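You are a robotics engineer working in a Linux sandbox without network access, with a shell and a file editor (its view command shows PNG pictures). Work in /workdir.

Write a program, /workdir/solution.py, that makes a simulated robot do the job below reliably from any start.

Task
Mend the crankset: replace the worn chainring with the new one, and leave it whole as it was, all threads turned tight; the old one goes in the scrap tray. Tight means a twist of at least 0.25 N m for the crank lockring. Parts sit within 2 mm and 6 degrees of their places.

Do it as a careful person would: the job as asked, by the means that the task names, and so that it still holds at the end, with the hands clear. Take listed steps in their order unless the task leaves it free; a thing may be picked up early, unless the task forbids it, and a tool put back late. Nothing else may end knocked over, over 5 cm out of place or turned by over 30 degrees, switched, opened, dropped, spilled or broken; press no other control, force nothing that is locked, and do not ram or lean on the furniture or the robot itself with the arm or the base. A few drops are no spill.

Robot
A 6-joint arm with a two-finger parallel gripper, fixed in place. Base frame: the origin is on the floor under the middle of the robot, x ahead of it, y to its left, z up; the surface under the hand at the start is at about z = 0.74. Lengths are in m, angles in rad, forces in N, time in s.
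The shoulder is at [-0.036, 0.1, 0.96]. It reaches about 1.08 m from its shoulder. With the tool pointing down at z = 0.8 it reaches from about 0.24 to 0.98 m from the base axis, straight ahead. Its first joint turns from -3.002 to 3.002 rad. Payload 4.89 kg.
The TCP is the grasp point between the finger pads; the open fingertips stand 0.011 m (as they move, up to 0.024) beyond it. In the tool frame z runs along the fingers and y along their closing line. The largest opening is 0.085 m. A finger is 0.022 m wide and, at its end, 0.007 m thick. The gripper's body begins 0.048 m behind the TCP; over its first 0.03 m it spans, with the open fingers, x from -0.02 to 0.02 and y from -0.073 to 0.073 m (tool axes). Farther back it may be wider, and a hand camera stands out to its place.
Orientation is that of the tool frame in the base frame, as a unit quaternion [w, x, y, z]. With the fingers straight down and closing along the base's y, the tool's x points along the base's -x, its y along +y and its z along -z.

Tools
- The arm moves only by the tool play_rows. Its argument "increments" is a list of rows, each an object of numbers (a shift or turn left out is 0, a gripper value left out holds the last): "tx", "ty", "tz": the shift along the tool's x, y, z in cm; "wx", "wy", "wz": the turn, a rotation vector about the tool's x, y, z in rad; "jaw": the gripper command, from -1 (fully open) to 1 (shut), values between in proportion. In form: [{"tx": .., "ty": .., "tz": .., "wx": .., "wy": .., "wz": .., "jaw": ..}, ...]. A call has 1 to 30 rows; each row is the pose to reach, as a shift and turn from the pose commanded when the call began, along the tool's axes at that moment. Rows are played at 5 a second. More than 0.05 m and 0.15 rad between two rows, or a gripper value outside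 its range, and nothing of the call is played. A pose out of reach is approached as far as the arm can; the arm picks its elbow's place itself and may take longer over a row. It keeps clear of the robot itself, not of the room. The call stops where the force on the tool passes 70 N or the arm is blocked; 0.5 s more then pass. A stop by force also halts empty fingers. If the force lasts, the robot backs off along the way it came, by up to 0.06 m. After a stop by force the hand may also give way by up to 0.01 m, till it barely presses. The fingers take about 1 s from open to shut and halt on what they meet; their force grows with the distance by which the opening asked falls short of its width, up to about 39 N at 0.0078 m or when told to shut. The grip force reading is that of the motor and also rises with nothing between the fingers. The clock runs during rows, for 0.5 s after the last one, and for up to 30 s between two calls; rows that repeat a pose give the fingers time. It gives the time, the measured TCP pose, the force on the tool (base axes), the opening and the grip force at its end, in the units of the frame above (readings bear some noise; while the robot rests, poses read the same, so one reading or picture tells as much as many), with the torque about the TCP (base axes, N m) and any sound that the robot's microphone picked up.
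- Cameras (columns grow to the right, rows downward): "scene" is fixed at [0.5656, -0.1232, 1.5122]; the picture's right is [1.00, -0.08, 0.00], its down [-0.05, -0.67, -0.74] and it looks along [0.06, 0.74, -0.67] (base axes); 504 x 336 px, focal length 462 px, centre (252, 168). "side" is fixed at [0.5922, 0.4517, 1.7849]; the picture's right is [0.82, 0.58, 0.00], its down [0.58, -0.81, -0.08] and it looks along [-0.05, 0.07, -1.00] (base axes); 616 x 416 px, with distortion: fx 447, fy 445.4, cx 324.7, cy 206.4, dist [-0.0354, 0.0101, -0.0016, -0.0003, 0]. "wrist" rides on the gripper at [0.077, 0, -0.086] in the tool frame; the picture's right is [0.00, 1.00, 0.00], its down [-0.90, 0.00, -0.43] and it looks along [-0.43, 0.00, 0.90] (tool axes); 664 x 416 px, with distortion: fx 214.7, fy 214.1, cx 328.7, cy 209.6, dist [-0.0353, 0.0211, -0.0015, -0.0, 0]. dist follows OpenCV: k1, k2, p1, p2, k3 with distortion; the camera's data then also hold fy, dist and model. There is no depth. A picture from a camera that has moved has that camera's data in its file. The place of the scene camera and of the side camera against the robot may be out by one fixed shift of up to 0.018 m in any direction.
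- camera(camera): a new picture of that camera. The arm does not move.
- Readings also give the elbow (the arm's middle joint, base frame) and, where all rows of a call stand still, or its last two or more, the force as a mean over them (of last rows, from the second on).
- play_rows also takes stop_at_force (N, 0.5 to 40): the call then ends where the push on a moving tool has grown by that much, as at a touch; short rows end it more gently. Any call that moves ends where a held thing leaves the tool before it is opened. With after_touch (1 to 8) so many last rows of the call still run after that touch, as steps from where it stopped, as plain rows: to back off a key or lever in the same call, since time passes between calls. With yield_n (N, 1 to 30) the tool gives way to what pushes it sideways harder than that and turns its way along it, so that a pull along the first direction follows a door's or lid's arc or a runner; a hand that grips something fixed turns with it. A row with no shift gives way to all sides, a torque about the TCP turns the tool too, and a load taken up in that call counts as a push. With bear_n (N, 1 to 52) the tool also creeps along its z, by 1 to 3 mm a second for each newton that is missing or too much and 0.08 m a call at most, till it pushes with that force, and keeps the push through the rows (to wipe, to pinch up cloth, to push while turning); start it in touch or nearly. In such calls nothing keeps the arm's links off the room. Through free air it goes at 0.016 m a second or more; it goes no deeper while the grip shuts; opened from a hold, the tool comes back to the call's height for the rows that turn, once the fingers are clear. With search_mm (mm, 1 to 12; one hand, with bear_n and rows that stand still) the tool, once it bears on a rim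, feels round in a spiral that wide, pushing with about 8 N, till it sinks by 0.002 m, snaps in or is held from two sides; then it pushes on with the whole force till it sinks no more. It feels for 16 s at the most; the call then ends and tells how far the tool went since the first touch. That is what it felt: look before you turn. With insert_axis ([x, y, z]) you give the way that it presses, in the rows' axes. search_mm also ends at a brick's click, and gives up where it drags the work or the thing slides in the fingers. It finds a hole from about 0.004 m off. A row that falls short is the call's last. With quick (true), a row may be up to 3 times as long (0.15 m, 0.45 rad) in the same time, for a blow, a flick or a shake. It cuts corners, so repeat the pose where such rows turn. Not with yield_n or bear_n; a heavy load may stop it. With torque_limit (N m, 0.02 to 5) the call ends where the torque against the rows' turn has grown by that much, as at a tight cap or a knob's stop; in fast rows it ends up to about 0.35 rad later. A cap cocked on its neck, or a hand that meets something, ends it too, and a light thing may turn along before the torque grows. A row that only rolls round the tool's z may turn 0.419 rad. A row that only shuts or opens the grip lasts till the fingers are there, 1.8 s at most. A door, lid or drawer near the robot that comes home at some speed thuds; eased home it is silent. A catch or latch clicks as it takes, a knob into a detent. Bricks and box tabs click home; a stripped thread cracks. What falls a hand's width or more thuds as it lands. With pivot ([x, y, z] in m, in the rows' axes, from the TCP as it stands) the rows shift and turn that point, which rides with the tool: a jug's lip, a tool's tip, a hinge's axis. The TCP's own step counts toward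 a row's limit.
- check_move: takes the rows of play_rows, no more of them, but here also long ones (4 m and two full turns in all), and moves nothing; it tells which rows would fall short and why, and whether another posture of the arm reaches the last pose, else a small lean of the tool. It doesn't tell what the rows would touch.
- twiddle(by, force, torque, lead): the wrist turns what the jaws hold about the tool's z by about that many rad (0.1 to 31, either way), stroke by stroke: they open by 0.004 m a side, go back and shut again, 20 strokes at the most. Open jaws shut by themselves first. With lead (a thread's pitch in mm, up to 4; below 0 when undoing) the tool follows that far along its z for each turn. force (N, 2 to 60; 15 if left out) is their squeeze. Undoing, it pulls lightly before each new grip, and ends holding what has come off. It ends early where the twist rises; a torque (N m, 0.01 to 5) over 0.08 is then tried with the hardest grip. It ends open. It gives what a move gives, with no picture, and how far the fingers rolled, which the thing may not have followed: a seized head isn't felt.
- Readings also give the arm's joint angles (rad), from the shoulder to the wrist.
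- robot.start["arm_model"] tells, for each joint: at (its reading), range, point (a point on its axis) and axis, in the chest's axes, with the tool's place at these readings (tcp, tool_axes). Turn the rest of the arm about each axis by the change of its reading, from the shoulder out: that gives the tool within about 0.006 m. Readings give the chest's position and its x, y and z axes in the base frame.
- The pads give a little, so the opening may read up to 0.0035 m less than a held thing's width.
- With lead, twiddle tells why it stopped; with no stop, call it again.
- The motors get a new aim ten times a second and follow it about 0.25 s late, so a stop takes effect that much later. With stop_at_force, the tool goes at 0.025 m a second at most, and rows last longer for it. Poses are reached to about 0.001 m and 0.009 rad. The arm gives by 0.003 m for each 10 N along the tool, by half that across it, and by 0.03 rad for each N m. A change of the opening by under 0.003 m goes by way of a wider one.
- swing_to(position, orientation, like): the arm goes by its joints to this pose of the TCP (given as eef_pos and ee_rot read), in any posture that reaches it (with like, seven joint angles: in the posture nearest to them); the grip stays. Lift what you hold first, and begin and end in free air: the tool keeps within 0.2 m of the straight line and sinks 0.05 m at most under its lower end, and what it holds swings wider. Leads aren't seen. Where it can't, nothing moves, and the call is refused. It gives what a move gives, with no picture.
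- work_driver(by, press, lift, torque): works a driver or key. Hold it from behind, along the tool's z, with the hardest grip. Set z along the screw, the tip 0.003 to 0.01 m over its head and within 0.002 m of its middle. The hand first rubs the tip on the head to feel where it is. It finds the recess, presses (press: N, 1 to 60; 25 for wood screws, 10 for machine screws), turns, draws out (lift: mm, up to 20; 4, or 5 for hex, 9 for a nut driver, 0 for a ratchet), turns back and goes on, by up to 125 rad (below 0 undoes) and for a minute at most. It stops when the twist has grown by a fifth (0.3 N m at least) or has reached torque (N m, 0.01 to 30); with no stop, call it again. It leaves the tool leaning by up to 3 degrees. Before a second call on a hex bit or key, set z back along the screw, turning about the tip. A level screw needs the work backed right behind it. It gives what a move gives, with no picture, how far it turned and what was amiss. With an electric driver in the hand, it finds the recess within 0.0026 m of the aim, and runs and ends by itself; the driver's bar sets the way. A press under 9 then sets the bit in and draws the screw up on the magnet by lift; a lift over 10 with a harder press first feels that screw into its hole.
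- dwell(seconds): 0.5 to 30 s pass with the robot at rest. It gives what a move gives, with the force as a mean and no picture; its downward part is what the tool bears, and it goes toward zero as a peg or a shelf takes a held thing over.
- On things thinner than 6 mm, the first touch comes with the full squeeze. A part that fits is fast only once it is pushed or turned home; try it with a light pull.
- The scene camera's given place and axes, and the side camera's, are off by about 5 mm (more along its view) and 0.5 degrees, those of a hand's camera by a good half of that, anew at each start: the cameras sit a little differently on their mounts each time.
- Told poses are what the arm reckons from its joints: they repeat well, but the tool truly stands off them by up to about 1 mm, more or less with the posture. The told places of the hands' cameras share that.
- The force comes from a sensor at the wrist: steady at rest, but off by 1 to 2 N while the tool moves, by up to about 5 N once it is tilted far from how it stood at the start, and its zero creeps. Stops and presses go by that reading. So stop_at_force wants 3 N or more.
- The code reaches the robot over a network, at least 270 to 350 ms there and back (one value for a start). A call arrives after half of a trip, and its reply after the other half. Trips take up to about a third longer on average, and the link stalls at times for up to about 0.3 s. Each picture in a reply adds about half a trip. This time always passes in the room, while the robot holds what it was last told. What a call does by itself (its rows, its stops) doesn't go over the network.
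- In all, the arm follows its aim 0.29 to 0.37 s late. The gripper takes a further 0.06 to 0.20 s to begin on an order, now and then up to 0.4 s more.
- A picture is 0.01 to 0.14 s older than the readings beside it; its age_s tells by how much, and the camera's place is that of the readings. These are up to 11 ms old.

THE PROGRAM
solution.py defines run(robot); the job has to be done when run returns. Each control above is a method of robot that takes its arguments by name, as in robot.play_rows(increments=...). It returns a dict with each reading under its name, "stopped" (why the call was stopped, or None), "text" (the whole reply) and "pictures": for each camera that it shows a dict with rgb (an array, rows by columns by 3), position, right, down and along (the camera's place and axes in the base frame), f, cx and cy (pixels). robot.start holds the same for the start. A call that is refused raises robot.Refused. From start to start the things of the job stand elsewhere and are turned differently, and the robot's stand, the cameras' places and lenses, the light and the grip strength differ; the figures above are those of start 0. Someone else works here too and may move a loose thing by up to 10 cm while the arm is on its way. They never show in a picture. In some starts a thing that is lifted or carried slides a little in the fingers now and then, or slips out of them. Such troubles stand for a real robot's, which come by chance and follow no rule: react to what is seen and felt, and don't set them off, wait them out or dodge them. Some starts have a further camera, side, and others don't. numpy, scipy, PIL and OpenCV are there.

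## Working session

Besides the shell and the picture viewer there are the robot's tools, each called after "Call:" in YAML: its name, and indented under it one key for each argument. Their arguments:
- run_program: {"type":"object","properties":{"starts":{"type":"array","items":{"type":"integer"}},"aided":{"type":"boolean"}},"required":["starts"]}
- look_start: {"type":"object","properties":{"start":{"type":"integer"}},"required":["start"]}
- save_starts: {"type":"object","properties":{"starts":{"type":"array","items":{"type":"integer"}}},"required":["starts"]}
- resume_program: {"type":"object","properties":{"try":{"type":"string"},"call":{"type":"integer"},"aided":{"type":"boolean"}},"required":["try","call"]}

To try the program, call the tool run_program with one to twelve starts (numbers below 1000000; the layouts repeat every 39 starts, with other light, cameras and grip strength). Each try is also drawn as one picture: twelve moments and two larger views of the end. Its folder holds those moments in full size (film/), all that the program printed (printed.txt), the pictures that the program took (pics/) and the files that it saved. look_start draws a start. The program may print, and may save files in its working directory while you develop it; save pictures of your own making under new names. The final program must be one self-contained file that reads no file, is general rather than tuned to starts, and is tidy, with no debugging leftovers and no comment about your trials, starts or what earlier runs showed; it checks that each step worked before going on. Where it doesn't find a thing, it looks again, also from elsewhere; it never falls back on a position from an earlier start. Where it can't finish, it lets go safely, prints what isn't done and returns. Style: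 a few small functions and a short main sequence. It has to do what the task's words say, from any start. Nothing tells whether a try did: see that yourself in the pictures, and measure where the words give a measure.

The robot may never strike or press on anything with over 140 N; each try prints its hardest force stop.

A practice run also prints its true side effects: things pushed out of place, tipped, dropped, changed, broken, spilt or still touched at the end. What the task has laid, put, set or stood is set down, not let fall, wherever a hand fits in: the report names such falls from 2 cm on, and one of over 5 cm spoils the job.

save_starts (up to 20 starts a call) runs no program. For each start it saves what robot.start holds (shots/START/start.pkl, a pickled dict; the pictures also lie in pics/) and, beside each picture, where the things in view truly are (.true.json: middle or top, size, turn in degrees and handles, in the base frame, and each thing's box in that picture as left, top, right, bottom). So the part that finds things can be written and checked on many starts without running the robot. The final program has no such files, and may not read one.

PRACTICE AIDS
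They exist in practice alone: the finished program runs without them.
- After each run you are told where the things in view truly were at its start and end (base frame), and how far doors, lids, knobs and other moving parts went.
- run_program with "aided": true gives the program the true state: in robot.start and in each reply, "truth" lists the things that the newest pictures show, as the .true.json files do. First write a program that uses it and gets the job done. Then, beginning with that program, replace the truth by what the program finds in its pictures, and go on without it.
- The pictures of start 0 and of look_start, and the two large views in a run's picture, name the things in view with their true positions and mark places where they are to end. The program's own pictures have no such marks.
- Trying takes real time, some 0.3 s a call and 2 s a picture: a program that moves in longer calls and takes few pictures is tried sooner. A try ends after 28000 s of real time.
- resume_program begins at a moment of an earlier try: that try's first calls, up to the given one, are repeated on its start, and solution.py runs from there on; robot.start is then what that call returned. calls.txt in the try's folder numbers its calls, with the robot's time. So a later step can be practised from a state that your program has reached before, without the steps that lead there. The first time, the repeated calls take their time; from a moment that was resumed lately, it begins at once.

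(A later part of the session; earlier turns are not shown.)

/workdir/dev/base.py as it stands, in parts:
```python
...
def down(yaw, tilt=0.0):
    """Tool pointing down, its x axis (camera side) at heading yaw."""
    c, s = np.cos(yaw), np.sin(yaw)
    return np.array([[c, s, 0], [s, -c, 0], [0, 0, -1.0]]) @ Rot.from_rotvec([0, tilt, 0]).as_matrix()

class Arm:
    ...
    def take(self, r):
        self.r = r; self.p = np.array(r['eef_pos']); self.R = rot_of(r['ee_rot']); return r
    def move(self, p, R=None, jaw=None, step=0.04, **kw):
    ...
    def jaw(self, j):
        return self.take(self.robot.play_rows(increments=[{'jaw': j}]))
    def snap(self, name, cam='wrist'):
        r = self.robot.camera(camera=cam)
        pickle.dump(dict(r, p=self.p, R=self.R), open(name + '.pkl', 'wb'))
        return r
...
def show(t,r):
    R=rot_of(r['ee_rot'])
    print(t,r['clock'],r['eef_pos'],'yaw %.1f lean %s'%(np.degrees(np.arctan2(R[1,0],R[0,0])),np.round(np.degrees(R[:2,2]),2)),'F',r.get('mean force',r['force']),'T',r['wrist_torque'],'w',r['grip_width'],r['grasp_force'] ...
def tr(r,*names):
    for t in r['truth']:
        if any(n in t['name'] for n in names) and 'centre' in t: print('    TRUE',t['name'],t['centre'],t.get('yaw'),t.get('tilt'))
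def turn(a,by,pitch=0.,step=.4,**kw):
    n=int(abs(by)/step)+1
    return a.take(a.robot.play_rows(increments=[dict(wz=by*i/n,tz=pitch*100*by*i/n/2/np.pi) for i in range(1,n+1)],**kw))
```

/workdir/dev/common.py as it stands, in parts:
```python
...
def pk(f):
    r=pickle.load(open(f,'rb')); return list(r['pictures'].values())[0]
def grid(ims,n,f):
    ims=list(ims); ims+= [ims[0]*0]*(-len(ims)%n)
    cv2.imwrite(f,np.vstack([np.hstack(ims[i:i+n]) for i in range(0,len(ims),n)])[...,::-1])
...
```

```bash
cd /workdir; head -42 runs/005_start0/printed.txt | cut -c1-200
```

```text
t 5.0 [0.5806, 0.6218, 0.8701] yaw 64.3 lean [ 0.06 -0.1 ] F [-0.2, -0.4, 0.3] T [0.07, -0.02, -0.01] w 0.0684 0.0 j 2.728 None []
down 6.9 [0.579, 0.622, 0.824] yaw 65.0 lean [ 0.06 -0.1 ] F [-0.1, -0.1, 0.4] T [0.02, -0.01, 0.01] w 0.0684 0.1 j 2.717 None []
down 8.1 [0.5797, 0.622, 0.8239] yaw 64.5 lean [0.01 0.41] F [-0.1, -0.2, 0.2] T [0.03, -0.01, 0.01] w 0.0684 0.0 j 2.723 None []
grip 10.4 [0.58, 0.6229, 0.824] yaw 64.5 lean [0.01 0.41] F [-0.39, -0.2, 1.63] T [0.25, 0.31, -0.02] w 0.0548 38.6 j 2.724 None []
undo 14.2 [0.5805, 0.6228, 0.8251] yaw 25.3 lean [-0.11 -0.03] F [0.1, 2.0, -0.2] T [-0.2, -0.09, 0.0] w 0.0548 38.1 j -2.875 None []
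pull 15.9 [0.5805, 0.6227, 0.8251] yaw 25.2 lean [-0.14  0.09] F [-0.27, 0.25, -2.57] T [-0.11, -0.2, 0.04] w 0.0548 38.3 j -2.873 None []
    TRUE crank lockring [0.58, 0.622, 0.807] -85.0 0
back 17.6 [0.5805, 0.6228, 0.8252] yaw 25.2 lean [-0.11 -0.02] F [-1.0, -1.5, -0.6] T [0.41, 0.21, -0.02] w 0.0548 38.8 j -2.873 None []
open 19.1 [0.5804, 0.6228, 0.8241] yaw 25.2 lean [0. 0.] F [-0.41, -0.37, 0.26] T [0.02, -0.04, 0.0] w 0.0684 0.1 j -2.873 None []
ret 22.8 [0.5802, 0.6225, 0.8242] yaw 64.1 lean [0.13 0.22] F [0.1, -0.6, 0.3] T [0.09, 0.03, 0.0] w 0.0684 0.0 j 2.73 None []
down 23.9 [0.5795, 0.6218, 0.8247] yaw 64.8 lean [-0.25 -0.03] F [-0.9, -0.4, -0.5] T [0.06, -0.11, 0.01] w 0.0684 0.2 j 2.719 None []
down 25.1 [0.5805, 0.6229, 0.8249] yaw 64.8 lean [-0.29 -0.18] F [-0.1, -0.6, 0.3] T [0.1, -0.02, 0.0] w 0.0684 0.1 j 2.719 None []
grip 27.4 [0.58, 0.623, 0.8253] yaw 64.8 lean [ 0.06 -0.1 ] F [0.0, -0.27, 0.38] T [0.12, 0.11, -0.04] w 0.0548 38.2 j 2.721 None []
undo 31.2 [0.58, 0.6228, 0.8263] yaw 25.7 lean [0. 0.] F [-0.1, 1.2, -0.5] T [-0.15, 0.0, 0.0] w 0.0548 38.3 j -2.88 None []
pull 32.9 [0.58, 0.6228, 0.8264] yaw 25.5 lean [0.11 0.03] F [0.09, 0.22, -4.19] T [-0.17, -0.12, 0.04] w 0.0548 37.8 j -2.878 None []
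    TRUE crank lockring [0.58, 0.622, 0.808] -124.0 0
back 34.5 [0.58, 0.6228, 0.8265] yaw 25.5 lean [0.11 0.03] F [-1.4, 0.1, 0.3] T [-0.27, -0.21, 0.04] w 0.0548 38.0 j -2.878 None []
open 36.0 [0.58, 0.6228, 0.8265] yaw 25.5 lean [ 0.14 -0.09] F [-0.53, -0.81, -0.09] T [0.16, -0.06, 0.01] w 0.0688 0.1 j -2.878 None []
ret 39.8 [0.5801, 0.6228, 0.8261] yaw 64.4 lean [ 0.06 -0.1 ] F [-0.3, -0.3, 0.2] T [0.05, -0.02, 0.01] w 0.0688 0.0 j 2.726 None []
down 40.9 [0.5802, 0.6228, 0.8261] yaw 64.7 lean [ 0.06 -0.1 ] F [0.2, -0.4, 0.3] T [0.06, 0.04, 0.01] w 0.0688 0.1 j 2.721 None []
down 42.0 [0.579, 0.6214, 0.8249] yaw 64.7 lean [0.07 0.32] F [0.1, 0.0, -0.1] T [0.0, 0.03, 0.01] w 0.0688 0.0 j 2.719 None []
grip 44.6 [0.5791, 0.6214, 0.8252] yaw 64.7 lean [-0.03  0.25] F [-0.16, -0.04, 0.38] T [0.21, 0.18, -0.03] w 0.0545 37.5 j 2.719 None []
undo 48.4 [0.5788, 0.6219, 0.826] yaw 25.7 lean [-0.34 -0.08] F [-2.4, 1.7, -0.1] T [0.03, -0.01, -0.04] w 0.0545 37.5 j -2.882 None []
pull 50.1 [0.5788, 0.6219, 0.826] yaw 25.7 lean [-0.34 -0.08] F [-2.65, 0.18, -3.99] T [0.06, -0.03, 0.01] w 0.0545 37.8 j -2.882 None []
    TRUE crank lockring [0.58, 0.622, 0.809] -163.0 0
back 51.7 [0.5788, 0.6219, 0.826] yaw 25.7 lean [-0.34 -0.08] F [-3.5, -0.5, -0.4] T [0.05, 0.02, 0.03] w 0.0545 37.4 j -2.882 None []
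open 53.2 [0.579, 0.6219, 0.826] yaw 25.4 lean [-0.14  0.09] F [-0.68, -0.24, -0.06] T [0.07, 0.03, 0.01] w 0.0684 0.1 j -2.876 None []
ret 57.0 [0.5789, 0.6215, 0.8252] yaw 64.3 lean [-0.02  0.25] F [0.0, -0.3, 0.2] T [0.05, 0.01, 0.0] w 0.0684 0.0 j 2.726 None []
down 58.1 [0.5801, 0.6223, 0.8269] yaw 65.0 lean [-0.03  0.25] F [-0.2, -0.3, 0.0] T [0.05, -0.02, 0.01] w 0.0684 0.0 j 2.714 None []
down 59.2 [0.5799, 0.6224, 0.8271] yaw 64.5 lean [-0.07 -0.32] F [0.1, -0.1, 0.0] T [0.03, 0.01, 0.0] w 0.0684 0.1 j 2.724 None []
grip 61.5 [0.5797, 0.6226, 0.8272] yaw 64.4 lean [-0.13 -0.22] F [-0.2, -0.16, 0.0] T [0.07, -0.01, -0.02] w 0.0548 37.9 j 2.726 None []
undo 65.3 [0.5797, 0.6225, 0.828] yaw 25.7 lean [0. 0.] F [-0.2, -0.6, 1.6] T [0.06, 0.05, -0.04] w 0.0548 37.1 j -2.88 None []
pull 67.0 [0.5797, 0.6225, 0.828] yaw 25.7 lean [ 0.03 -0.11] F [0.36, 0.02, -2.6] T [0.03, 0.03, 0.02] w 0.0548 37.7 j -2.88 None []
    TRUE crank lockring [0.58, 0.622, 0.81] 158.0 0
back 68.7 [0.5797, 0.6225, 0.828] yaw 25.7 lean [ 0.03 -0.11] F [-0.5, -0.8, -0.2] T [0.05, 0.01, 0.02] w 0.0548 37.1 j -2.88 None []
open 70.2 [0.5797, 0.6223, 0.8272] yaw 25.7 lean [ 0.03 -0.11] F [0.0, -0.34, 0.06] T [0.06, 0.07, 0.0] w 0.0684 0.1 j -2.88 None []
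ret 74.1 [0.5801, 0.6219, 0.8277] yaw 64.3 lean [ 0.02 -0.25] F [0.3, -0.2, -0.3] T [0.04, 0.04, 0.0] w 0.0684 0.0 j 2.73 None []
down 75.2 [0.5801, 0.622, 0.8276] yaw 64.7 lean [ 0.03 -0.25] F [0.0, -0.3, 0.5] T [0.05, 0.01, 0.0] w 0.0684 0.1 j 2.724 None []
down 76.3 [0.5791, 0.6223, 0.8273] yaw 64.6 lean [-0.03  0.26] F [0.1, -0.4, 0.2] T [0.06, 0.03, -0.01] w 0.0684 0.0 j 2.723 None []
grip 78.7 [0.5795, 0.6221, 0.8276] yaw 64.5 lean [0.13 0.22] F [0.02, -0.33, 0.13] T [0.06, -0.03, -0.05] w 0.0548 38.1 j 2.724 None []
undo 82.3 [0.5795, 0.6225, 0.8281] yaw 25.5 lean [-0.03  0.11] F [-0.3, -0.9, 0.5] T [0.06, -0.04, 0.0] w 0.0548 38.4 j -2.878 None []
pull 84.0 [0.5792, 0.6228, 0.83] yaw 25.4 lean [0.09 0.14] F [-0.04, -0.39, 0.0] T [0.05, 0.0, 0.0] w 0.0548 38.1 j -2.876 None []
```

```bash
cd /workdir; cat dev/base.py > solution.py; cat >> solution.py <<'E'
def run(robot):
    a=Arm(robot)
    L=np.array([0.5798,0.6222,0.806])
    R=down(np.radians(135))
    a.move([L[0],L[1],.87],R,jaw=-.6)
    c=np.zeros(3); p0=a.p.copy(); R0=a.R.copy()
    def st(d,n=1,hold=0,**kw):
        nonlocal c
        rows=[dict(tx=d[0]/10*i/n,ty=d[1]/10*i/n,tz=d[2]/10*i/n) for i in range(1,n+1)]
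        r=a.take(robot.play_rows(increments=rows+rows[-1:]*hold,**kw)); c=c+d
        m=R0.T@(a.p-p0)*1000
        print(d,n,hold,'cmd',c.round(1),'err',(m-c).round(1),np.degrees(Rot.from_matrix(R0.T@a.R).as_rotvec()).round(2),r['joint angles'])
    for i in range(3): st([0,0,0])
    for ax in range(3):
        for s in (1,1,1,1,1,-1,-1,-1,-1,-1):
            d=[0,0,0]; d[ax]=.3*s; st(d)
    for i in range(3):
        st([0,0,10],3); st([0,0,-10],3)
    for i in range(2):
        st([0,0,10],3,5); st([0,0,-10],3,5)
    for i in range(2):
        st([0,0,10],20); st([0,0,-10],20)
    for i in range(2):
        st([0,0,10],5,stop_at_force=5); st([0,0,-10],5,stop_at_force=5)
    for i in range(8): st([0,0,2],1)
E
```

```text
(no output)
```

Call:
run_program:
  starts: [0]

```text
start 0: the program ran to its end; ended at 96 s after 60 calls; force stops 0; side effects: none; picture: runs/006_start0/film.png
truly, at the start (base frame, m): new chainring middle [0.822, 0.39, 0.789], turned -30.0 degrees; crank lockring middle [0.58, 0.622, 0.806], turned -45.0 degrees; worn chainring middle [0.58, 0.622, 0.8], turned -45.0 degrees; scrap tray top [0.431, 0.757, 0.744], turned -45.0 degrees; scrap tray middle [0.431, 0.757, 0.755], turned -45.0 degrees
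truly, at the end (base frame, m): new chainring middle [0.822, 0.39, 0.789], turned -30.0 degrees; crank lockring middle [0.58, 0.622, 0.806], turned -45.0 degrees; worn chainring middle [0.58, 0.622, 0.8], turned -45.0 degrees; scrap tray top [0.431, 0.757, 0.744], turned -45.0 degrees; scrap tray middle [0.431, 0.757, 0.755], turned -45.0 degrees; ring stand middle [0.822, 0.39, 0.767], turned -30.0 degrees
0.1 -0.  -0.1] [-0.21  0.09 -0.04] [0.707, 0.873, 0.0, 1.012, 1.89, 1.569, 1.496]
[0, 0, 10] 3 5 cmd [-0. -0. 10.] err [ 0.2 -0.1 -0.3] [-0.21  0.09 -0.04] [0.707, 0.881, 0.0, 1.023, 1.909, 1.569, 1.496]
[0, 0, -10] 3 5 cmd [-0. -0.  0.] err [0.3 0.1 0.1] [-0.21  0.09 -0.04] [0.707, 0.874, 0.0, 1.012, 1.89, 1.569, 1.496]
[0, 0, 10] 3 5 cmd [-0. -0. 10.] err [ 0.1  0.2 -0.3] [-0.21  0.09 -0.04] [0.707, 0.883, 0.0, 1.021, 1.908, 1.569, 1.496]
[0, 0, -10] 3 5 cmd [-0. -0.  0.] err [ 0.6 -0.1 -0.5] [-0.21  0.09 -0.04] [0.709, 0.873, 0.0, 1.012, 1.89, 1.569, 1.496]
[0, 0, 10] 20 0 cmd [-0. -0. 10.] err [ 0.5 -0.4 -0.2] [-0.21  0.09 -0.04] [0.709, 0.881, 0.0, 1.023, 1.909, 1.569, 1.496]
[0, 0, -10] 20 0 cmd [-0. -0.  0.] err [ 0.4 -0.1  0.5] [-0.21  0.09 -0.04] [0.709, 0.874, 0.0, 1.012, 1.892, 1.569, 1.496]
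[0, 0, 10] 20 0 cmd [-0. -0. 10.] err [ 0.4 -0.2  0.3] [-0.21  0.09 -0.04] [0.709, 0.883, 0.0, 1.023, 1.909, 1.569, 1.496]
[0, 0, -10] 20 0 cmd [-0. -0.  0.] err [0.3 0.4 0.1] [-0.21  0.09 -0.04] [0.707, 0.874, 0.0, 1.011, 1.89, 1.569, 1.496]
[0, 0, 10] 5 0 cmd [-0. -0. 10.] err [ 0.2  0.3 -0.1] [-0.21  0.09 -0.04] [0.707, 0.883, 0.0, 1.021, 1.908, 1.569, 1.496]
[0, 0, -10] 5 0 cmd [-0. -0.  0.] err [ 0.1  0.4 -0.1] [-0.21  0.09 -0.04] [0.707, 0.874, 0.0, 1.011, 1.888, 1.569, 1.496]
[0, 0, 10] 5 0 cmd [-0. -0. 10.] err [ 0.6 -0.4 -0. ] [-0.11  0.04 -0.04] [0.709, 0.881, 0.0, 1.023, 1.909, 1.569, 1.496]
[0, 0, -10] 5 0 cmd [-0. -0.  0.] err [ 0.4 -0.1 -0.2] [-0.21  0.09 -0.04] [0.709, 0.873, 0.0, 1.012, 1.89, 1.569, 1.496]
[0, 0, 2] 1 0 cmd [-0. -0.  2.] err [ 0.4 -0.1  0. ] [-0.21  0.09 -0.04] [0.709, 0.876, 0.0, 1.014, 1.894, 1.569, 1.496]
[0, 0, 2] 1 0 cmd [-0. -0.  4.] err [0.4 0.1 0.1] [-0.21  0.09 -0.04] [0.709, 0.878, 0.0, 1.016, 1.897, 1.569, 1.496]
[0, 0, 2] 1 0 cmd [-0. -0.  6.] err [ 0.3 -0.  -0.1] [-0.21  0.09 -0.04] [0.709, 0.88, 0.0, 1.018, 1.902, 1.569, 1.496]
[0, 0, 2] 1 0 cmd [-0. -0.  8.] err [0.3 0.2 0.3] [-0.21  0.09 -0.04] [0.709, 0.881, 0.0, 1.021, 1.906, 1.569, 1.496]
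[0, 0, 2] 1 0 cmd [-0. -0. 10.] err [0.5 0.2 0.2] [-0.21  0.09 -0.04] [0.709, 0.883, 0.0, 1.023, 1.909, 1.569, 1.496]
[0, 0, 2] 1 0 cmd [-0. -0. 12.] err [0.4 0.1 0. ] [-0.21  0.09 -0.04] [0.707, 0.885, 0.0, 1.025, 1.913, 1.569, 1.496]
[0, 0, 2] 1 0 cmd [-0. -0. 14.] err [ 0.3 -0.   0.1] [-0.21  0.09 -0.04] [0.707, 0.887, 0.0, 1.026, 1.916, 1.569, 1.496]
[0, 0, 2] 1 0 cmd [-0. -0. 16.] err [ 0.4  0.3 -0.1] [-0.21  0.09 -0.04] [0.709, 0.888, 0.0, 1.028, 1.92, 1.569, 1.496]
```

```bash
cd /workdir; head -38 runs/006_start0/printed.txt | cut -c1-200
```

```text
[0, 0, 0] 1 0 cmd [0. 0. 0.] err [ 0.1 -0.4 -0.3] [-0.21  0.09 -0.04] [0.707, 0.873, 0.0, 1.014, 1.89, 1.569, 1.496]
[0, 0, 0] 1 0 cmd [0. 0. 0.] err [ 0.1 -0.4 -0.2] [-0.21  0.09 -0.04] [0.707, 0.873, 0.0, 1.014, 1.89, 1.569, 1.496]
[0, 0, 0] 1 0 cmd [0. 0. 0.] err [ 0.1 -0.4 -0.2] [-0.21  0.09 -0.04] [0.707, 0.873, 0.0, 1.014, 1.89, 1.569, 1.496]
[0.3, 0, 0] 1 0 cmd [0.3 0.  0. ] err [-0.2 -0.4 -0.2] [-0.21  0.09 -0.04] [0.707, 0.873, 0.0, 1.014, 1.89, 1.569, 1.496]
[0.3, 0, 0] 1 0 cmd [0.6 0.  0. ] err [-0.5 -0.4 -0.3] [-0.21  0.09 -0.04] [0.707, 0.873, 0.0, 1.014, 1.89, 1.569, 1.496]
[0.3, 0, 0] 1 0 cmd [0.9 0.  0. ] err [ 0.8 -0.  -0.3] [-0.21  0.09 -0.04] [0.709, 0.873, 0.0, 1.012, 1.89, 1.569, 1.497]
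[0.3, 0, 0] 1 0 cmd [1.2 0.  0. ] err [ 0.4 -0.  -0.3] [-0.21  0.09 -0.04] [0.709, 0.873, 0.0, 1.012, 1.89, 1.569, 1.497]
[0.3, 0, 0] 1 0 cmd [1.5 0.  0. ] err [ 0.1 -0.1 -0.2] [-0.21  0.09 -0.04] [0.709, 0.873, 0.0, 1.012, 1.89, 1.569, 1.497]
[-0.3, 0, 0] 1 0 cmd [1.2 0.  0. ] err [ 0.4 -0.1 -0.3] [-0.21  0.09 -0.04] [0.709, 0.873, 0.0, 1.012, 1.89, 1.569, 1.497]
[-0.3, 0, 0] 1 0 cmd [0.9 0.  0. ] err [ 0.7 -0.1 -0.2] [-0.21  0.09 -0.04] [0.709, 0.873, 0.0, 1.012, 1.89, 1.569, 1.497]
[-0.3, 0, 0] 1 0 cmd [0.6 0.  0. ] err [ 1.  -0.1 -0.2] [-0.21  0.09 -0.04] [0.709, 0.873, 0.0, 1.012, 1.89, 1.569, 1.497]
[-0.3, 0, 0] 1 0 cmd [0.3 0.  0. ] err [ 0.1 -0.5 -0.3] [-0.21  0.09 -0.04] [0.707, 0.873, 0.0, 1.014, 1.89, 1.569, 1.496]
[-0.3, 0, 0] 1 0 cmd [-0.  0.  0.] err [ 0.4 -0.5 -0.2] [-0.21  0.09 -0.04] [0.709, 0.873, 0.0, 1.014, 1.89, 1.569, 1.496]
[0, 0.3, 0] 1 0 cmd [-0.   0.3  0. ] err [ 0.4 -0.8 -0.3] [-0.21  0.09 -0.04] [0.709, 0.873, 0.0, 1.014, 1.89, 1.569, 1.496]
[0, 0.3, 0] 1 0 cmd [-0.   0.6  0. ] err [ 0.4 -1.1 -0.3] [-0.21  0.09 -0.04] [0.709, 0.873, 0.0, 1.014, 1.89, 1.569, 1.496]
[0, 0.3, 0] 1 0 cmd [-0.   0.9  0. ] err [ 0.2  0.3 -0.1] [-0.21  0.09 -0.04] [0.709, 0.876, 0.0, 1.007, 1.887, 1.569, 1.496]
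[0, 0.3, 0] 1 0 cmd [-0.   1.2  0. ] err [ 0.2  0.  -0.2] [-0.21  0.09 -0.04] [0.709, 0.876, 0.0, 1.007, 1.887, 1.569, 1.496]
[0, 0.3, 0] 1 0 cmd [-0.   1.5  0. ] err [ 0.2 -0.3 -0.1] [-0.21  0.09 -0.04] [0.709, 0.876, 0.0, 1.007, 1.887, 1.569, 1.496]
[0, -0.3, 0] 1 0 cmd [-0.   1.2  0. ] err [ 0.3  0.1 -0.2] [-0.21  0.09 -0.04] [0.709, 0.876, 0.0, 1.007, 1.887, 1.569, 1.496]
[0, -0.3, 0] 1 0 cmd [-0.   0.9  0. ] err [ 0.2  0.3 -0.2] [-0.21  0.09 -0.04] [0.709, 0.876, 0.0, 1.007, 1.887, 1.569, 1.496]
[0, -0.3, 0] 1 0 cmd [-0.   0.6  0. ] err [ 0.3  0.7 -0.1] [-0.21  0.09 -0.04] [0.709, 0.876, 0.0, 1.007, 1.887, 1.569, 1.496]
[0, -0.3, 0] 1 0 cmd [-0.   0.3  0. ] err [ 0.2 -0.5 -0.5] [-0.21  0.09 -0.04] [0.707, 0.873, 0.0, 1.014, 1.892, 1.569, 1.496]
[0, -0.3, 0] 1 0 cmd [-0. -0.  0.] err [ 0.3 -0.3 -0.3] [-0.21  0.09 -0.04] [0.709, 0.873, 0.0, 1.014, 1.89, 1.569, 1.496]
[0, 0, 0.3] 1 0 cmd [-0.  -0.   0.3] err [ 0.3 -0.3 -0.7] [-0.21  0.09 -0.04] [0.709, 0.873, 0.0, 1.014, 1.89, 1.569, 1.496]
[0, 0, 0.3] 1 0 cmd [-0.  -0.   0.6] err [ 0.3 -0.3  0.4] [-0.21  0.09 -0.04] [0.709, 0.873, 0.0, 1.014, 1.892, 1.569, 1.496]
[0, 0, 0.3] 1 0 cmd [-0.  -0.   0.9] err [ 0.3 -0.3 -0.1] [-0.21  0.09 -0.04] [0.709, 0.873, 0.0, 1.014, 1.892, 1.569, 1.496]
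[0, 0, 0.3] 1 0 cmd [-0.  -0.   1.2] err [ 0.3 -0.3 -0.3] [-0.21  0.09 -0.04] [0.709, 0.873, 0.0, 1.014, 1.892, 1.569, 1.496]
[0, 0, 0.3] 1 0 cmd [-0.  -0.   1.5] err [ 0.1 -0.3  0.4] [-0.21  0.09 -0.04] [0.709, 0.874, 0.0, 1.016, 1.895, 1.569, 1.496]
[0, 0, -0.3] 1 0 cmd [-0.  -0.   1.2] err [ 0.4 -0.6 -0.5] [-0.21  0.09 -0.04] [0.707, 0.873, 0.0, 1.014, 1.892, 1.569, 1.496]
[0, 0, -0.3] 1 0 cmd [-0.  -0.   0.9] err [ 0.3 -0.6 -0. ] [-0.21  0.09 -0.04] [0.707, 0.873, 0.0, 1.014, 1.892, 1.569, 1.496]
[0, 0, -0.3] 1 0 cmd [-0.  -0.   0.6] err [ 0.4 -0.6  0.3] [-0.21  0.09 -0.04] [0.707, 0.873, 0.0, 1.014, 1.892, 1.569, 1.496]
[0, 0, -0.3] 1 0 cmd [-0.  -0.   0.3] err [ 0.3 -0.6  0.5] [-0.21  0.09 -0.04] [0.707, 0.873, 0.0, 1.014, 1.892, 1.569, 1.496]
[0, 0, -0.3] 1 0 cmd [-0. -0. -0.] err [ 0.2 -0.5 -0.3] [-0.21  0.09 -0.04] [0.707, 0.873, 0.0, 1.014, 1.89, 1.569, 1.496]
[0, 0, 10] 3 0 cmd [-0. -0. 10.] err [ 0.1 -0.4 -0.1] [-0.11  0.04 -0.04] [0.707, 0.881, 0.0, 1.025, 1.909, 1.569, 1.496]
[0, 0, -10] 3 0 cmd [-0. -0.  0.] err [ 0.4 -0.1  0.1] [-0.21  0.09 -0.04] [0.707, 0.873, 0.0, 1.014, 1.89, 1.569, 1.496]
[0, 0, 10] 3 0 cmd [-0. -0. 10.] err [ 0.2 -0.4 -0.2] [-0.11  0.04 -0.04] [0.707, 0.881, 0.0, 1.025, 1.909, 1.569, 1.496]
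[0, 0, -10] 3 0 cmd [-0. -0.  0.] err [ 0.2 -0.1 -0.1] [-0.21  0.09 -0.04] [0.707, 0.873, 0.0, 1.014, 1.89, 1.569, 1.496]
[0, 0, 10] 3 0 cmd [-0. -0. 10.] err [ 0.1 -0.  -0.1] [-0.11  0.04 -0.04] [0.707, 0.881, 0.0, 1.023, 1.909, 1.569, 1.496]
```

```bash
cd /workdir; cat dev/base.py > solution.py; cat >> solution.py <<'E'
D=lambda d,t=0: down(np.radians(d),np.radians(t))
CAM=np.array([0.077,0,-0.086])
def view(a,C,yaw,tilt,dist,name):
    R=D(yaw,tilt); p=np.array(C)-R@np.array([-.43,0,.9])*dist-R@CAM
    a.move(p+[0,0,.02],R,jaw=-1); a.move(p,R); return a.snap(name)
def run(robot):
    a=Arm(robot)
    L=np.array([0.5798,0.6222,0]); Z=np.array([0,0,1.]); S=L+[0.02,-.16,0]; N=np.array([.822,.39,0]); T=np.array([.431,.757,0])
    a.move(L+Z*.87,D(315))
    a.snap('lock_held')
    a.move(S+Z*.87,D(225)); a.move(S+Z*.77,D(225))
    show('set',a.move(S+Z*.755,D(225),step=.002,stop_at_force=4))
    a.snap('lock_set')
    show('open',a.jaw(-.7)); a.move(S+Z*.8,D(225))
    tr(view(a,S+Z*.749,225,0,.14,'lock_table'),'lock')
    a.move(S+Z*.87,D(225)); a.move(L+Z*.87,D(225))
    view(a,L+Z*.802,225,-25,.15,'old_a'); view(a,L+Z*.802,135,25,.15,'old_b')
    a.move(L+Z*.85,D(135),jaw=-.72); a.snap('old_c')
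    show('down',a.move(L+Z*.812,D(135),step=.003,stop_at_force=5)); a.snap('old_d')
    show('grip',a.jaw(1)); a.snap('old_e')
    show('lift',a.move(L+Z*.85,D(135),step=.003,stop_at_force=15)); tr(a.snap('old_f'),'worn')
    a.move(T+Z*.85,D(135),step=.02); a.move(T+Z*.775,D(135),step=.02); a.snap('old_g')
    show('set',a.move(T+Z*.755,D(135),step=.002,stop_at_force=4))
    show('open',a.jaw(-.72)); a.move(T+Z*.85,D(135),step=.01); tr(a.snap('old_h'),'worn')
    a.move(L+Z*.87,D(135))
    view(a,L+Z*.802,135,25,.15,'bare_a'); view(a,L+Z*.802,225,-35,.14,'bare_b'); view(a,L+Z*.802,135,0,.14,'bare_c')
    a.move(N+Z*.87,D(150),jaw=-.72); a.move(N+Z*.83,D(150)); a.snap('new_a')
    show('down',a.move(N+Z*.801,D(150),step=.003,stop_at_force=5)); a.snap('new_b')
    show('grip',a.jaw(1)); a.snap('new_c')
    show('lift',a.move(N+Z*.86,D(150),step=.003,stop_at_force=15)); tr(a.snap('new_d'),'new')
    a.move(L+Z*.86,D(135),step=.02); a.move(L+Z*.835,D(135),step=.01); tr(a.snap('new_e'),'new')
    show('ins',a.move(L+Z*.808,D(135),step=.002,stop_at_force=5)); tr(a.snap('new_f'),'new')
E
```

```text
(no output)
```

Call:
resume_program:
  try: "005_start0"
  call: 46
  aided: true

```text
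start 0: the program ran to its end; ended at 185 s after 58 calls; force stops 0; side effects: cr ring is still touched; picture: runs/007_start0/film.png
truly, at the start (base frame, m): new chainring middle [0.822, 0.39, 0.789], turned -30.0 degrees; crank lockring middle [0.58, 0.622, 0.806], turned -45.0 degrees; worn chainring middle [0.58, 0.622, 0.8], turned -45.0 degrees; scrap tray top [0.431, 0.757, 0.744], turned -45.0 degrees; scrap tray middle [0.431, 0.757, 0.755], turned -45.0 degrees
truly, at the end (base frame, m): new chainring middle [0.58, 0.622, 0.803], turned -50.0 degrees; crank lockring middle [0.6, 0.462, 0.744], turned -41.0 degrees; worn chainring middle [0.431, 0.757, 0.746], turned -45.0 degrees; scrap tray top [0.431, 0.757, 0.744], turned -45.0 degrees; scrap tray middle [0.431, 0.757, 0.755], turned -45.0 degrees; ring stand middle [0.822, 0.39, 0.767], turned -30.0 degrees
as much as was asked; the commanded pose now lies on the row's line, as far along as the tool got [('stopped in row 7', "the force on the tool changed by as much as was asked; the commanded pose now lies on the row's line, as far along as the tool got")]
open 100.4 [0.6, 0.4625, 0.7621] yaw -135.3 lean [0.32 0.13] F [-0.45, -0.59, 0.48] T [0.08, -0.07, 0.01] w 0.0728 0.1 j -0.262 None []
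    TRUE crank lockring [0.6, 0.462, 0.744] -41.0 0
down 123.0 [0.5801, 0.6223, 0.812] yaw 135.2 lean [-0.04 -0.11] F [-0.7, 0.2, 0.7] T [-0.01, -0.1, 0.01] w 0.0732 0.1 j 1.491 None []
grip 125.6 [0.5801, 0.6223, 0.8124] yaw 135.2 lean [-0.19 -0.17] F [-0.5, 0.32, 0.77] T [-0.05, -0.03, 0.0] w 0.06 37.8 j 1.491 None []
lift 129.6 [0.5801, 0.6222, 0.8497] yaw 134.7 lean [-0.04 -0.11] F [0.6, -0.7, -1.0] T [0.1, 0.1, 0.0] w 0.06 37.0 j 1.499 None []
    TRUE worn chainring [0.58, 0.623, 0.837] -45.0 0
set 138.2 [0.4314, 0.7572, 0.7633] yaw 135.2 lean [0.04 0.11] F [-0.1, 0.0, 0.9] T [-0.04, 0.03, 0.01] w 0.06 37.2 j 1.738 stopped in row 9: the force on the tool changed by as much as was asked; the commanded pose now lies on the row's line, as far along as the tool got [('stopped in row 9', "the force on the tool changed by as much as was asked; the commanded pose now lies on the row's line, as far along as the tool got")]
open 139.7 [0.4314, 0.7572, 0.7633] yaw 135.2 lean [0.04 0.11] F [-0.11, 0.18, 0.51] T [0.01, 0.0, 0.02] w 0.0736 0.0 j 1.738 None []
    TRUE worn chainring [0.431, 0.757, 0.746] -45.0 0
down 166.0 [0.8219, 0.3888, 0.8005] yaw 150.0 lean [ 0.02 -0.36] F [0.2, -0.4, -0.1] T [0.07, 0.02, 0.02] w 0.0732 0.0 j 0.841 None []
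grip 168.6 [0.8219, 0.3889, 0.801] yaw 150.0 lean [ 0.13 -0.39] F [0.32, -0.16, 0.31] T [0.03, 0.06, 0.01] w 0.06 38.7 j 0.841 None []
lift 174.0 [0.8216, 0.39, 0.8593] yaw 150.0 lean [0.14 0.08] F [0.5, -0.1, -0.8] T [0.04, 0.07, 0.0] w 0.06 37.9 j 0.84 None []
    TRUE new chainring [0.821, 0.39, 0.847] -30.0 1
    TRUE new chainring [0.58, 0.622, 0.824] -50.0 0
ins 184.5 [0.58, 0.622, 0.8143] yaw 135.0 lean [ 0.17 -0.19] F [0.2, -0.1, 0.7] T [-0.01, 0.03, 0.01] w 0.0596 37.7 j 1.497 stopped in row 14: the force on the tool changed by as much as was asked; the commanded pose now lies on the row's line, as far along as the tool got [('stopped in row 14', "the force on the tool changed by as much as was asked; the commanded pose now lies on the row's line, as far along as the tool got")]
    TRUE new chainring [0.58, 0.622, 0.803] -50.0 1
```

```bash
cd /workdir/dev; python3 -c "
from common import *
R='../runs/007_start0/'
f=lambda n:(255*(cv2.resize(pk(R+n+'.pkl')['rgb'][80:350,170:490],None,fx=1.7,fy=1.7,interpolation=cv2.INTER_CUBIC)/255)**.7).astype(np.uint8)
grid([f(n) for n in ('lock_held','lock_table','old_a','old_b','old_f','bare_a','bare_b','bare_c','new_c','new_d','new_e','new_f')],3,'a.png')"
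```

```text
(no output)
```

View /workdir/dev/a.png

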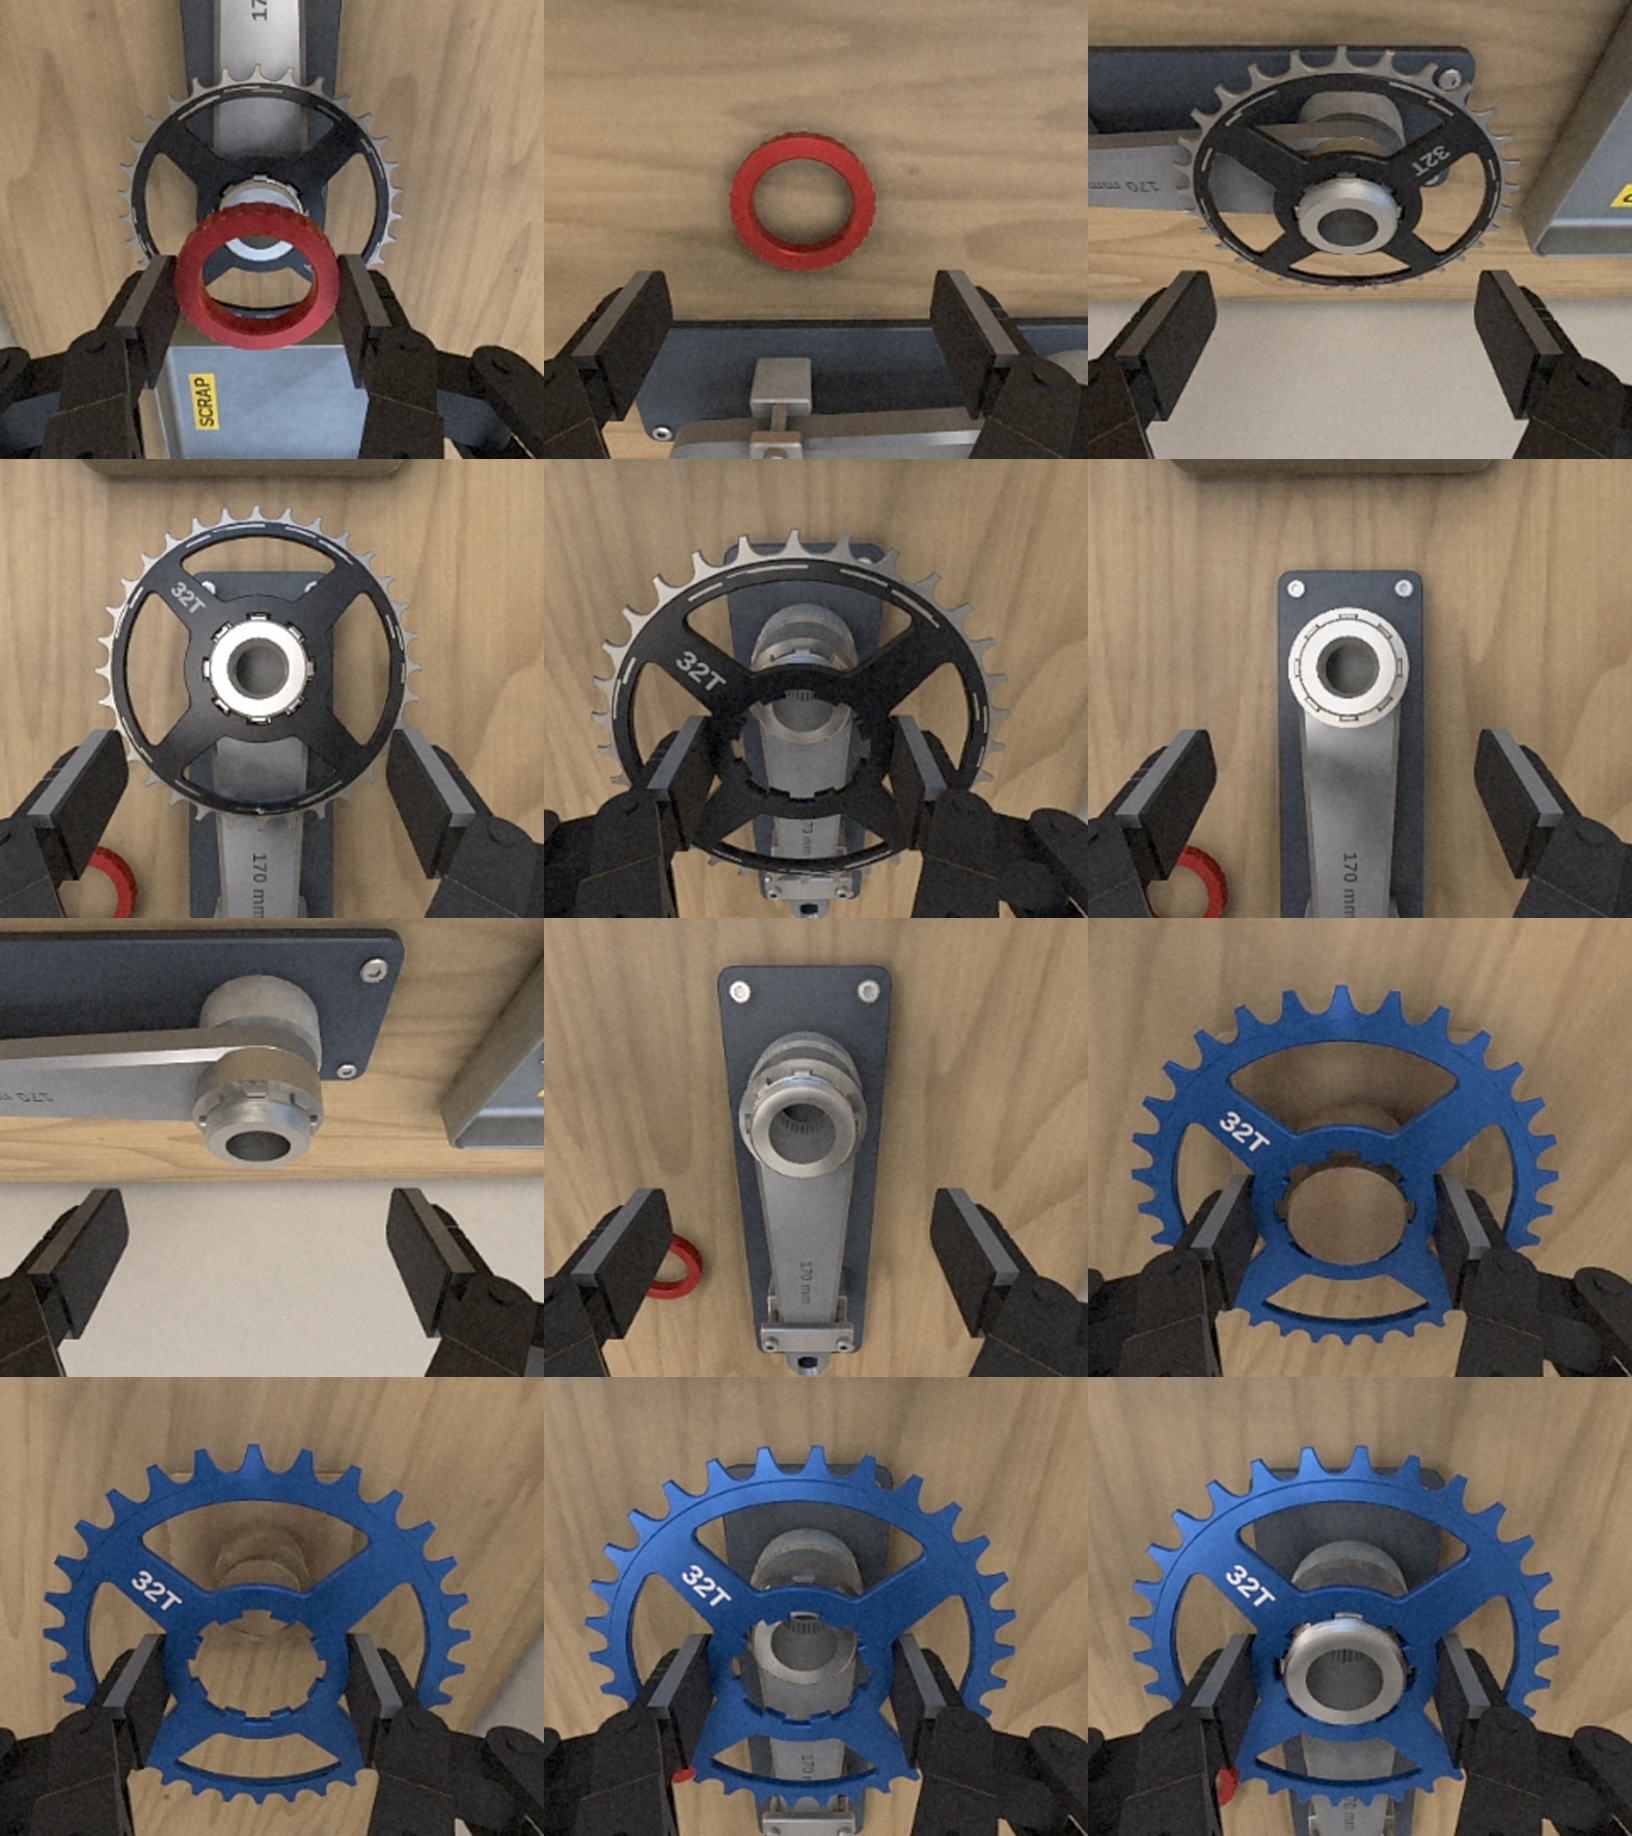

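```bash
cd /workdir; tail -2 runs/007_start0/calls.txt; sed -i "s/,r\['stopped'\],\[/,(r['stopped'] or '')[:70],[/; s/not k.startswith('joints')/not k.startswith(('joints','stopped'))/" dev/base.py; cat >> dev/base.py <<'E'
D=lambda d,t=0: down(np.radians(d),np.radians(t))
CAM=np.array([0.077,0,-0.086])
def view(a,C,yaw,tilt,dist,name):
    R=D(yaw,tilt); p=np.array(C)-R@np.array([-.43,0,.9])*dist-R@CAM
    a.move(p+[0,0,.02],R,jaw=-1); a.move(p,R); return a.snap(name)
E
cat dev/base.py > solution.py; cat >> solution.py <<'E'
def run(robot):
    a=Arm(robot)
    L=np.array([0.5798,0.6222,0]); Z=np.array([0,0,1.]); S=L+[0.02,-.16,0]; N=np.array([.822,.39,0]); T=np.array([.431,.757,0])
    a.move(L+Z*.818,D(140))
    show('ins',a.move(L+Z*.808,D(140),step=.002,stop_at_force=5)); tr(a.snap('new_f'),'new')
    show('open',a.jaw(-.72)); a.move(L+Z*.85,D(140),step=.01); tr(a.snap('new_g'),'new')
    a.move(S+Z*.87,D(225)); a.move(S+Z*.78,D(225)); a.snap('lock_a'); a.move(S+Z*.7618,D(225),step=.004)
    show('grip',a.jaw(1)); a.move(S+Z*.85,D(225),step=.02); a.move(L+Z*.85,D(300),step=.02); a.move(L+Z*.84,D(385),step=.02); tr(a.snap('lock_b'),'lock')
    show('ins',a.move(L+Z*.82,D(385),step=.002,stop_at_force=4)); tr(a.snap('lock_c'),'lock')
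    z=a.p[2]
    for i in range(8):
        r=turn(a,5.6,.001,torque_limit=.15,bear_n=4); show('do',r); z=a.p[2]
        tr(a.snap(f't{i}'),'lock','new')
        if r['stopped']: break
        show('open',a.jaw(-.6))
        show('ret',turn(a,-5.6))
        show('down',a.move(L+Z*(z+.0005),D(385)))
        show('grip',a.jaw(1))
    print(r['text'])
    show('dw',a.take(robot.dwell(seconds=.5)))
E
```

```text
103 184.5 s play_rows
104 184.8 s camera
```

Call:
resume_program:
  try: "007_start0"
  call: 104
  aided: true

```text
start 0: the program ran to its end; ended at 273 s after 44 calls; force stops 0; side effects: cr lock is still touched; picture: runs/008_start0/film.png
truly, at the start (base frame, m): new chainring middle [0.822, 0.39, 0.789], turned -30.0 degrees; crank lockring middle [0.58, 0.622, 0.806], turned -45.0 degrees; worn chainring middle [0.58, 0.622, 0.8], turned -45.0 degrees; scrap tray top [0.431, 0.757, 0.744], turned -45.0 degrees; scrap tray middle [0.431, 0.757, 0.755], turned -45.0 degrees
truly, at the end (base frame, m): new chainring middle [0.58, 0.623, 0.8], turned -45.0 degrees; crank lockring middle [0.58, 0.622, 0.806], turned 88.0 degrees; worn chainring middle [0.431, 0.757, 0.746], turned -45.0 degrees; scrap tray top [0.431, 0.757, 0.744], turned -45.0 degrees; scrap tray middle [0.431, 0.757, 0.755], turned -45.0 degrees; ring stand middle [0.822, 0.39, 0.767], turned -30.0 degrees
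0.0545 37.9 j -2.864  []
do 244.5 [0.5792, 0.6221, 0.8264] yaw 63.8 lean [0. 0.] F [-1.8, -0.8, 5.9] T [-0.02, -0.02, 0.05] w 0.0545 38.0 j 2.737  []
    TRUE new chainring [0.58, 0.623, 0.8] -45.0 0
    TRUE crank lockring [0.58, 0.622, 0.808] -123.0 0
open 247.5 [0.5793, 0.6221, 0.8263] yaw 63.8 lean [0. 0.] F [0.12, 0.21, 0.01] T [0.0, 0.05, 0.01] w 0.0684 0.0 j 2.737  []
ret 251.2 [0.5797, 0.6221, 0.8234] yaw 25.1 lean [ 0.05 -0.22] F [0.1, 0.0, 0.3] T [0.01, 0.01, 0.02] w 0.0684 0.1 j -2.868  []
down 252.3 [0.5796, 0.6218, 0.8272] yaw 24.7 lean [-0.07  0.34] F [-0.3, -0.3, -0.3] T [0.05, -0.03, 0.01] w 0.0684 0.1 j -2.866  []
grip 254.9 [0.5795, 0.6222, 0.8277] yaw 24.7 lean [-0.1   0.45] F [0.01, -0.18, -0.09] T [0.33, 0.24, -0.03] w 0.0548 38.3 j -2.866  []
do 259.1 [0.5795, 0.6223, 0.8267] yaw 63.9 lean [0.13 0.22] F [-0.8, -0.2, 4.1] T [0.01, 0.02, 0.05] w 0.0548 38.5 j 2.735  []
    TRUE new chainring [0.58, 0.623, 0.8] -45.0 0
    TRUE crank lockring [0.58, 0.622, 0.807] -84.0 0
open 261.4 [0.5795, 0.6223, 0.8267] yaw 63.8 lean [0.13 0.22] F [0.03, 0.14, 0.4] T [-0.01, 0.05, 0.0] w 0.0688 0.0 j 2.737  []
ret 265.2 [0.5798, 0.6219, 0.8245] yaw 25.0 lean [-0.14  0.09] F [-0.1, -0.3, 0.0] T [0.06, 0.0, 0.01] w 0.0688 0.0 j -2.871  []
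down 266.3 [0.5796, 0.6217, 0.8272] yaw 24.7 lean [0.22 0.05] F [0.1, 0.7, -0.4] T [-0.09, 0.03, 0.0] w 0.0688 0.1 j -2.864  []
grip 268.5 [0.5793, 0.6223, 0.8278] yaw 24.7 lean [0.2  0.16] F [-0.25, 0.45, 0.96] T [-0.17, -0.08, 0.0] w 0.0548 38.0 j -2.864  []
do 271.3 [0.5797, 0.6226, 0.8268] yaw -146.0 lean [0.3  0.21] F [0.1, 0.5, -0.3] T [0.01, 0.06, -0.16] w 0.0548 38.3 j 0.117 stopped in row 9: the torque grew by the amount asked; the commanded p []
    TRUE new chainring [0.58, 0.623, 0.8] -45.0 0
    TRUE crank lockring [0.58, 0.622, 0.806] 88.0 0
clock: 271.3
eef_pos: [0.5797, 0.6226, 0.8268]
ee_rot: [0.003, -0.292, 0.956, 0.001]
force: [0.1, 0.5, -0.3]
wrist_torque: [0.01, 0.06, -0.16]
grip_width: 0.0548
grasp_force: 38.3
joint angles: [0.71, 0.915, 0.0, 1.052, 1.974, 1.573, 0.117]
elbow: [0.311, 0.2251, 1.2191]
joints allow a turn about the tool's z of: [2.967, -3.142]
chest position: [-0.0002, -0.0002, 0.9599]
chest axes: [[1.0, 0.0, 0.0001], [0.0, 1.0, 0.0], [-0.0001, 0.0, 1.0]]
stopped in row 9: the torque grew by the amount asked; the commanded pose is now the measured one
dw 273.1 [0.5799, 0.6228, 0.8272] yaw -144.4 lean [0.44 0.14] F [-0.2, -0.15, -0.31] T [-0.1, -0.16, 0.02] w 0.0545 38.5 j 0.089  []
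```

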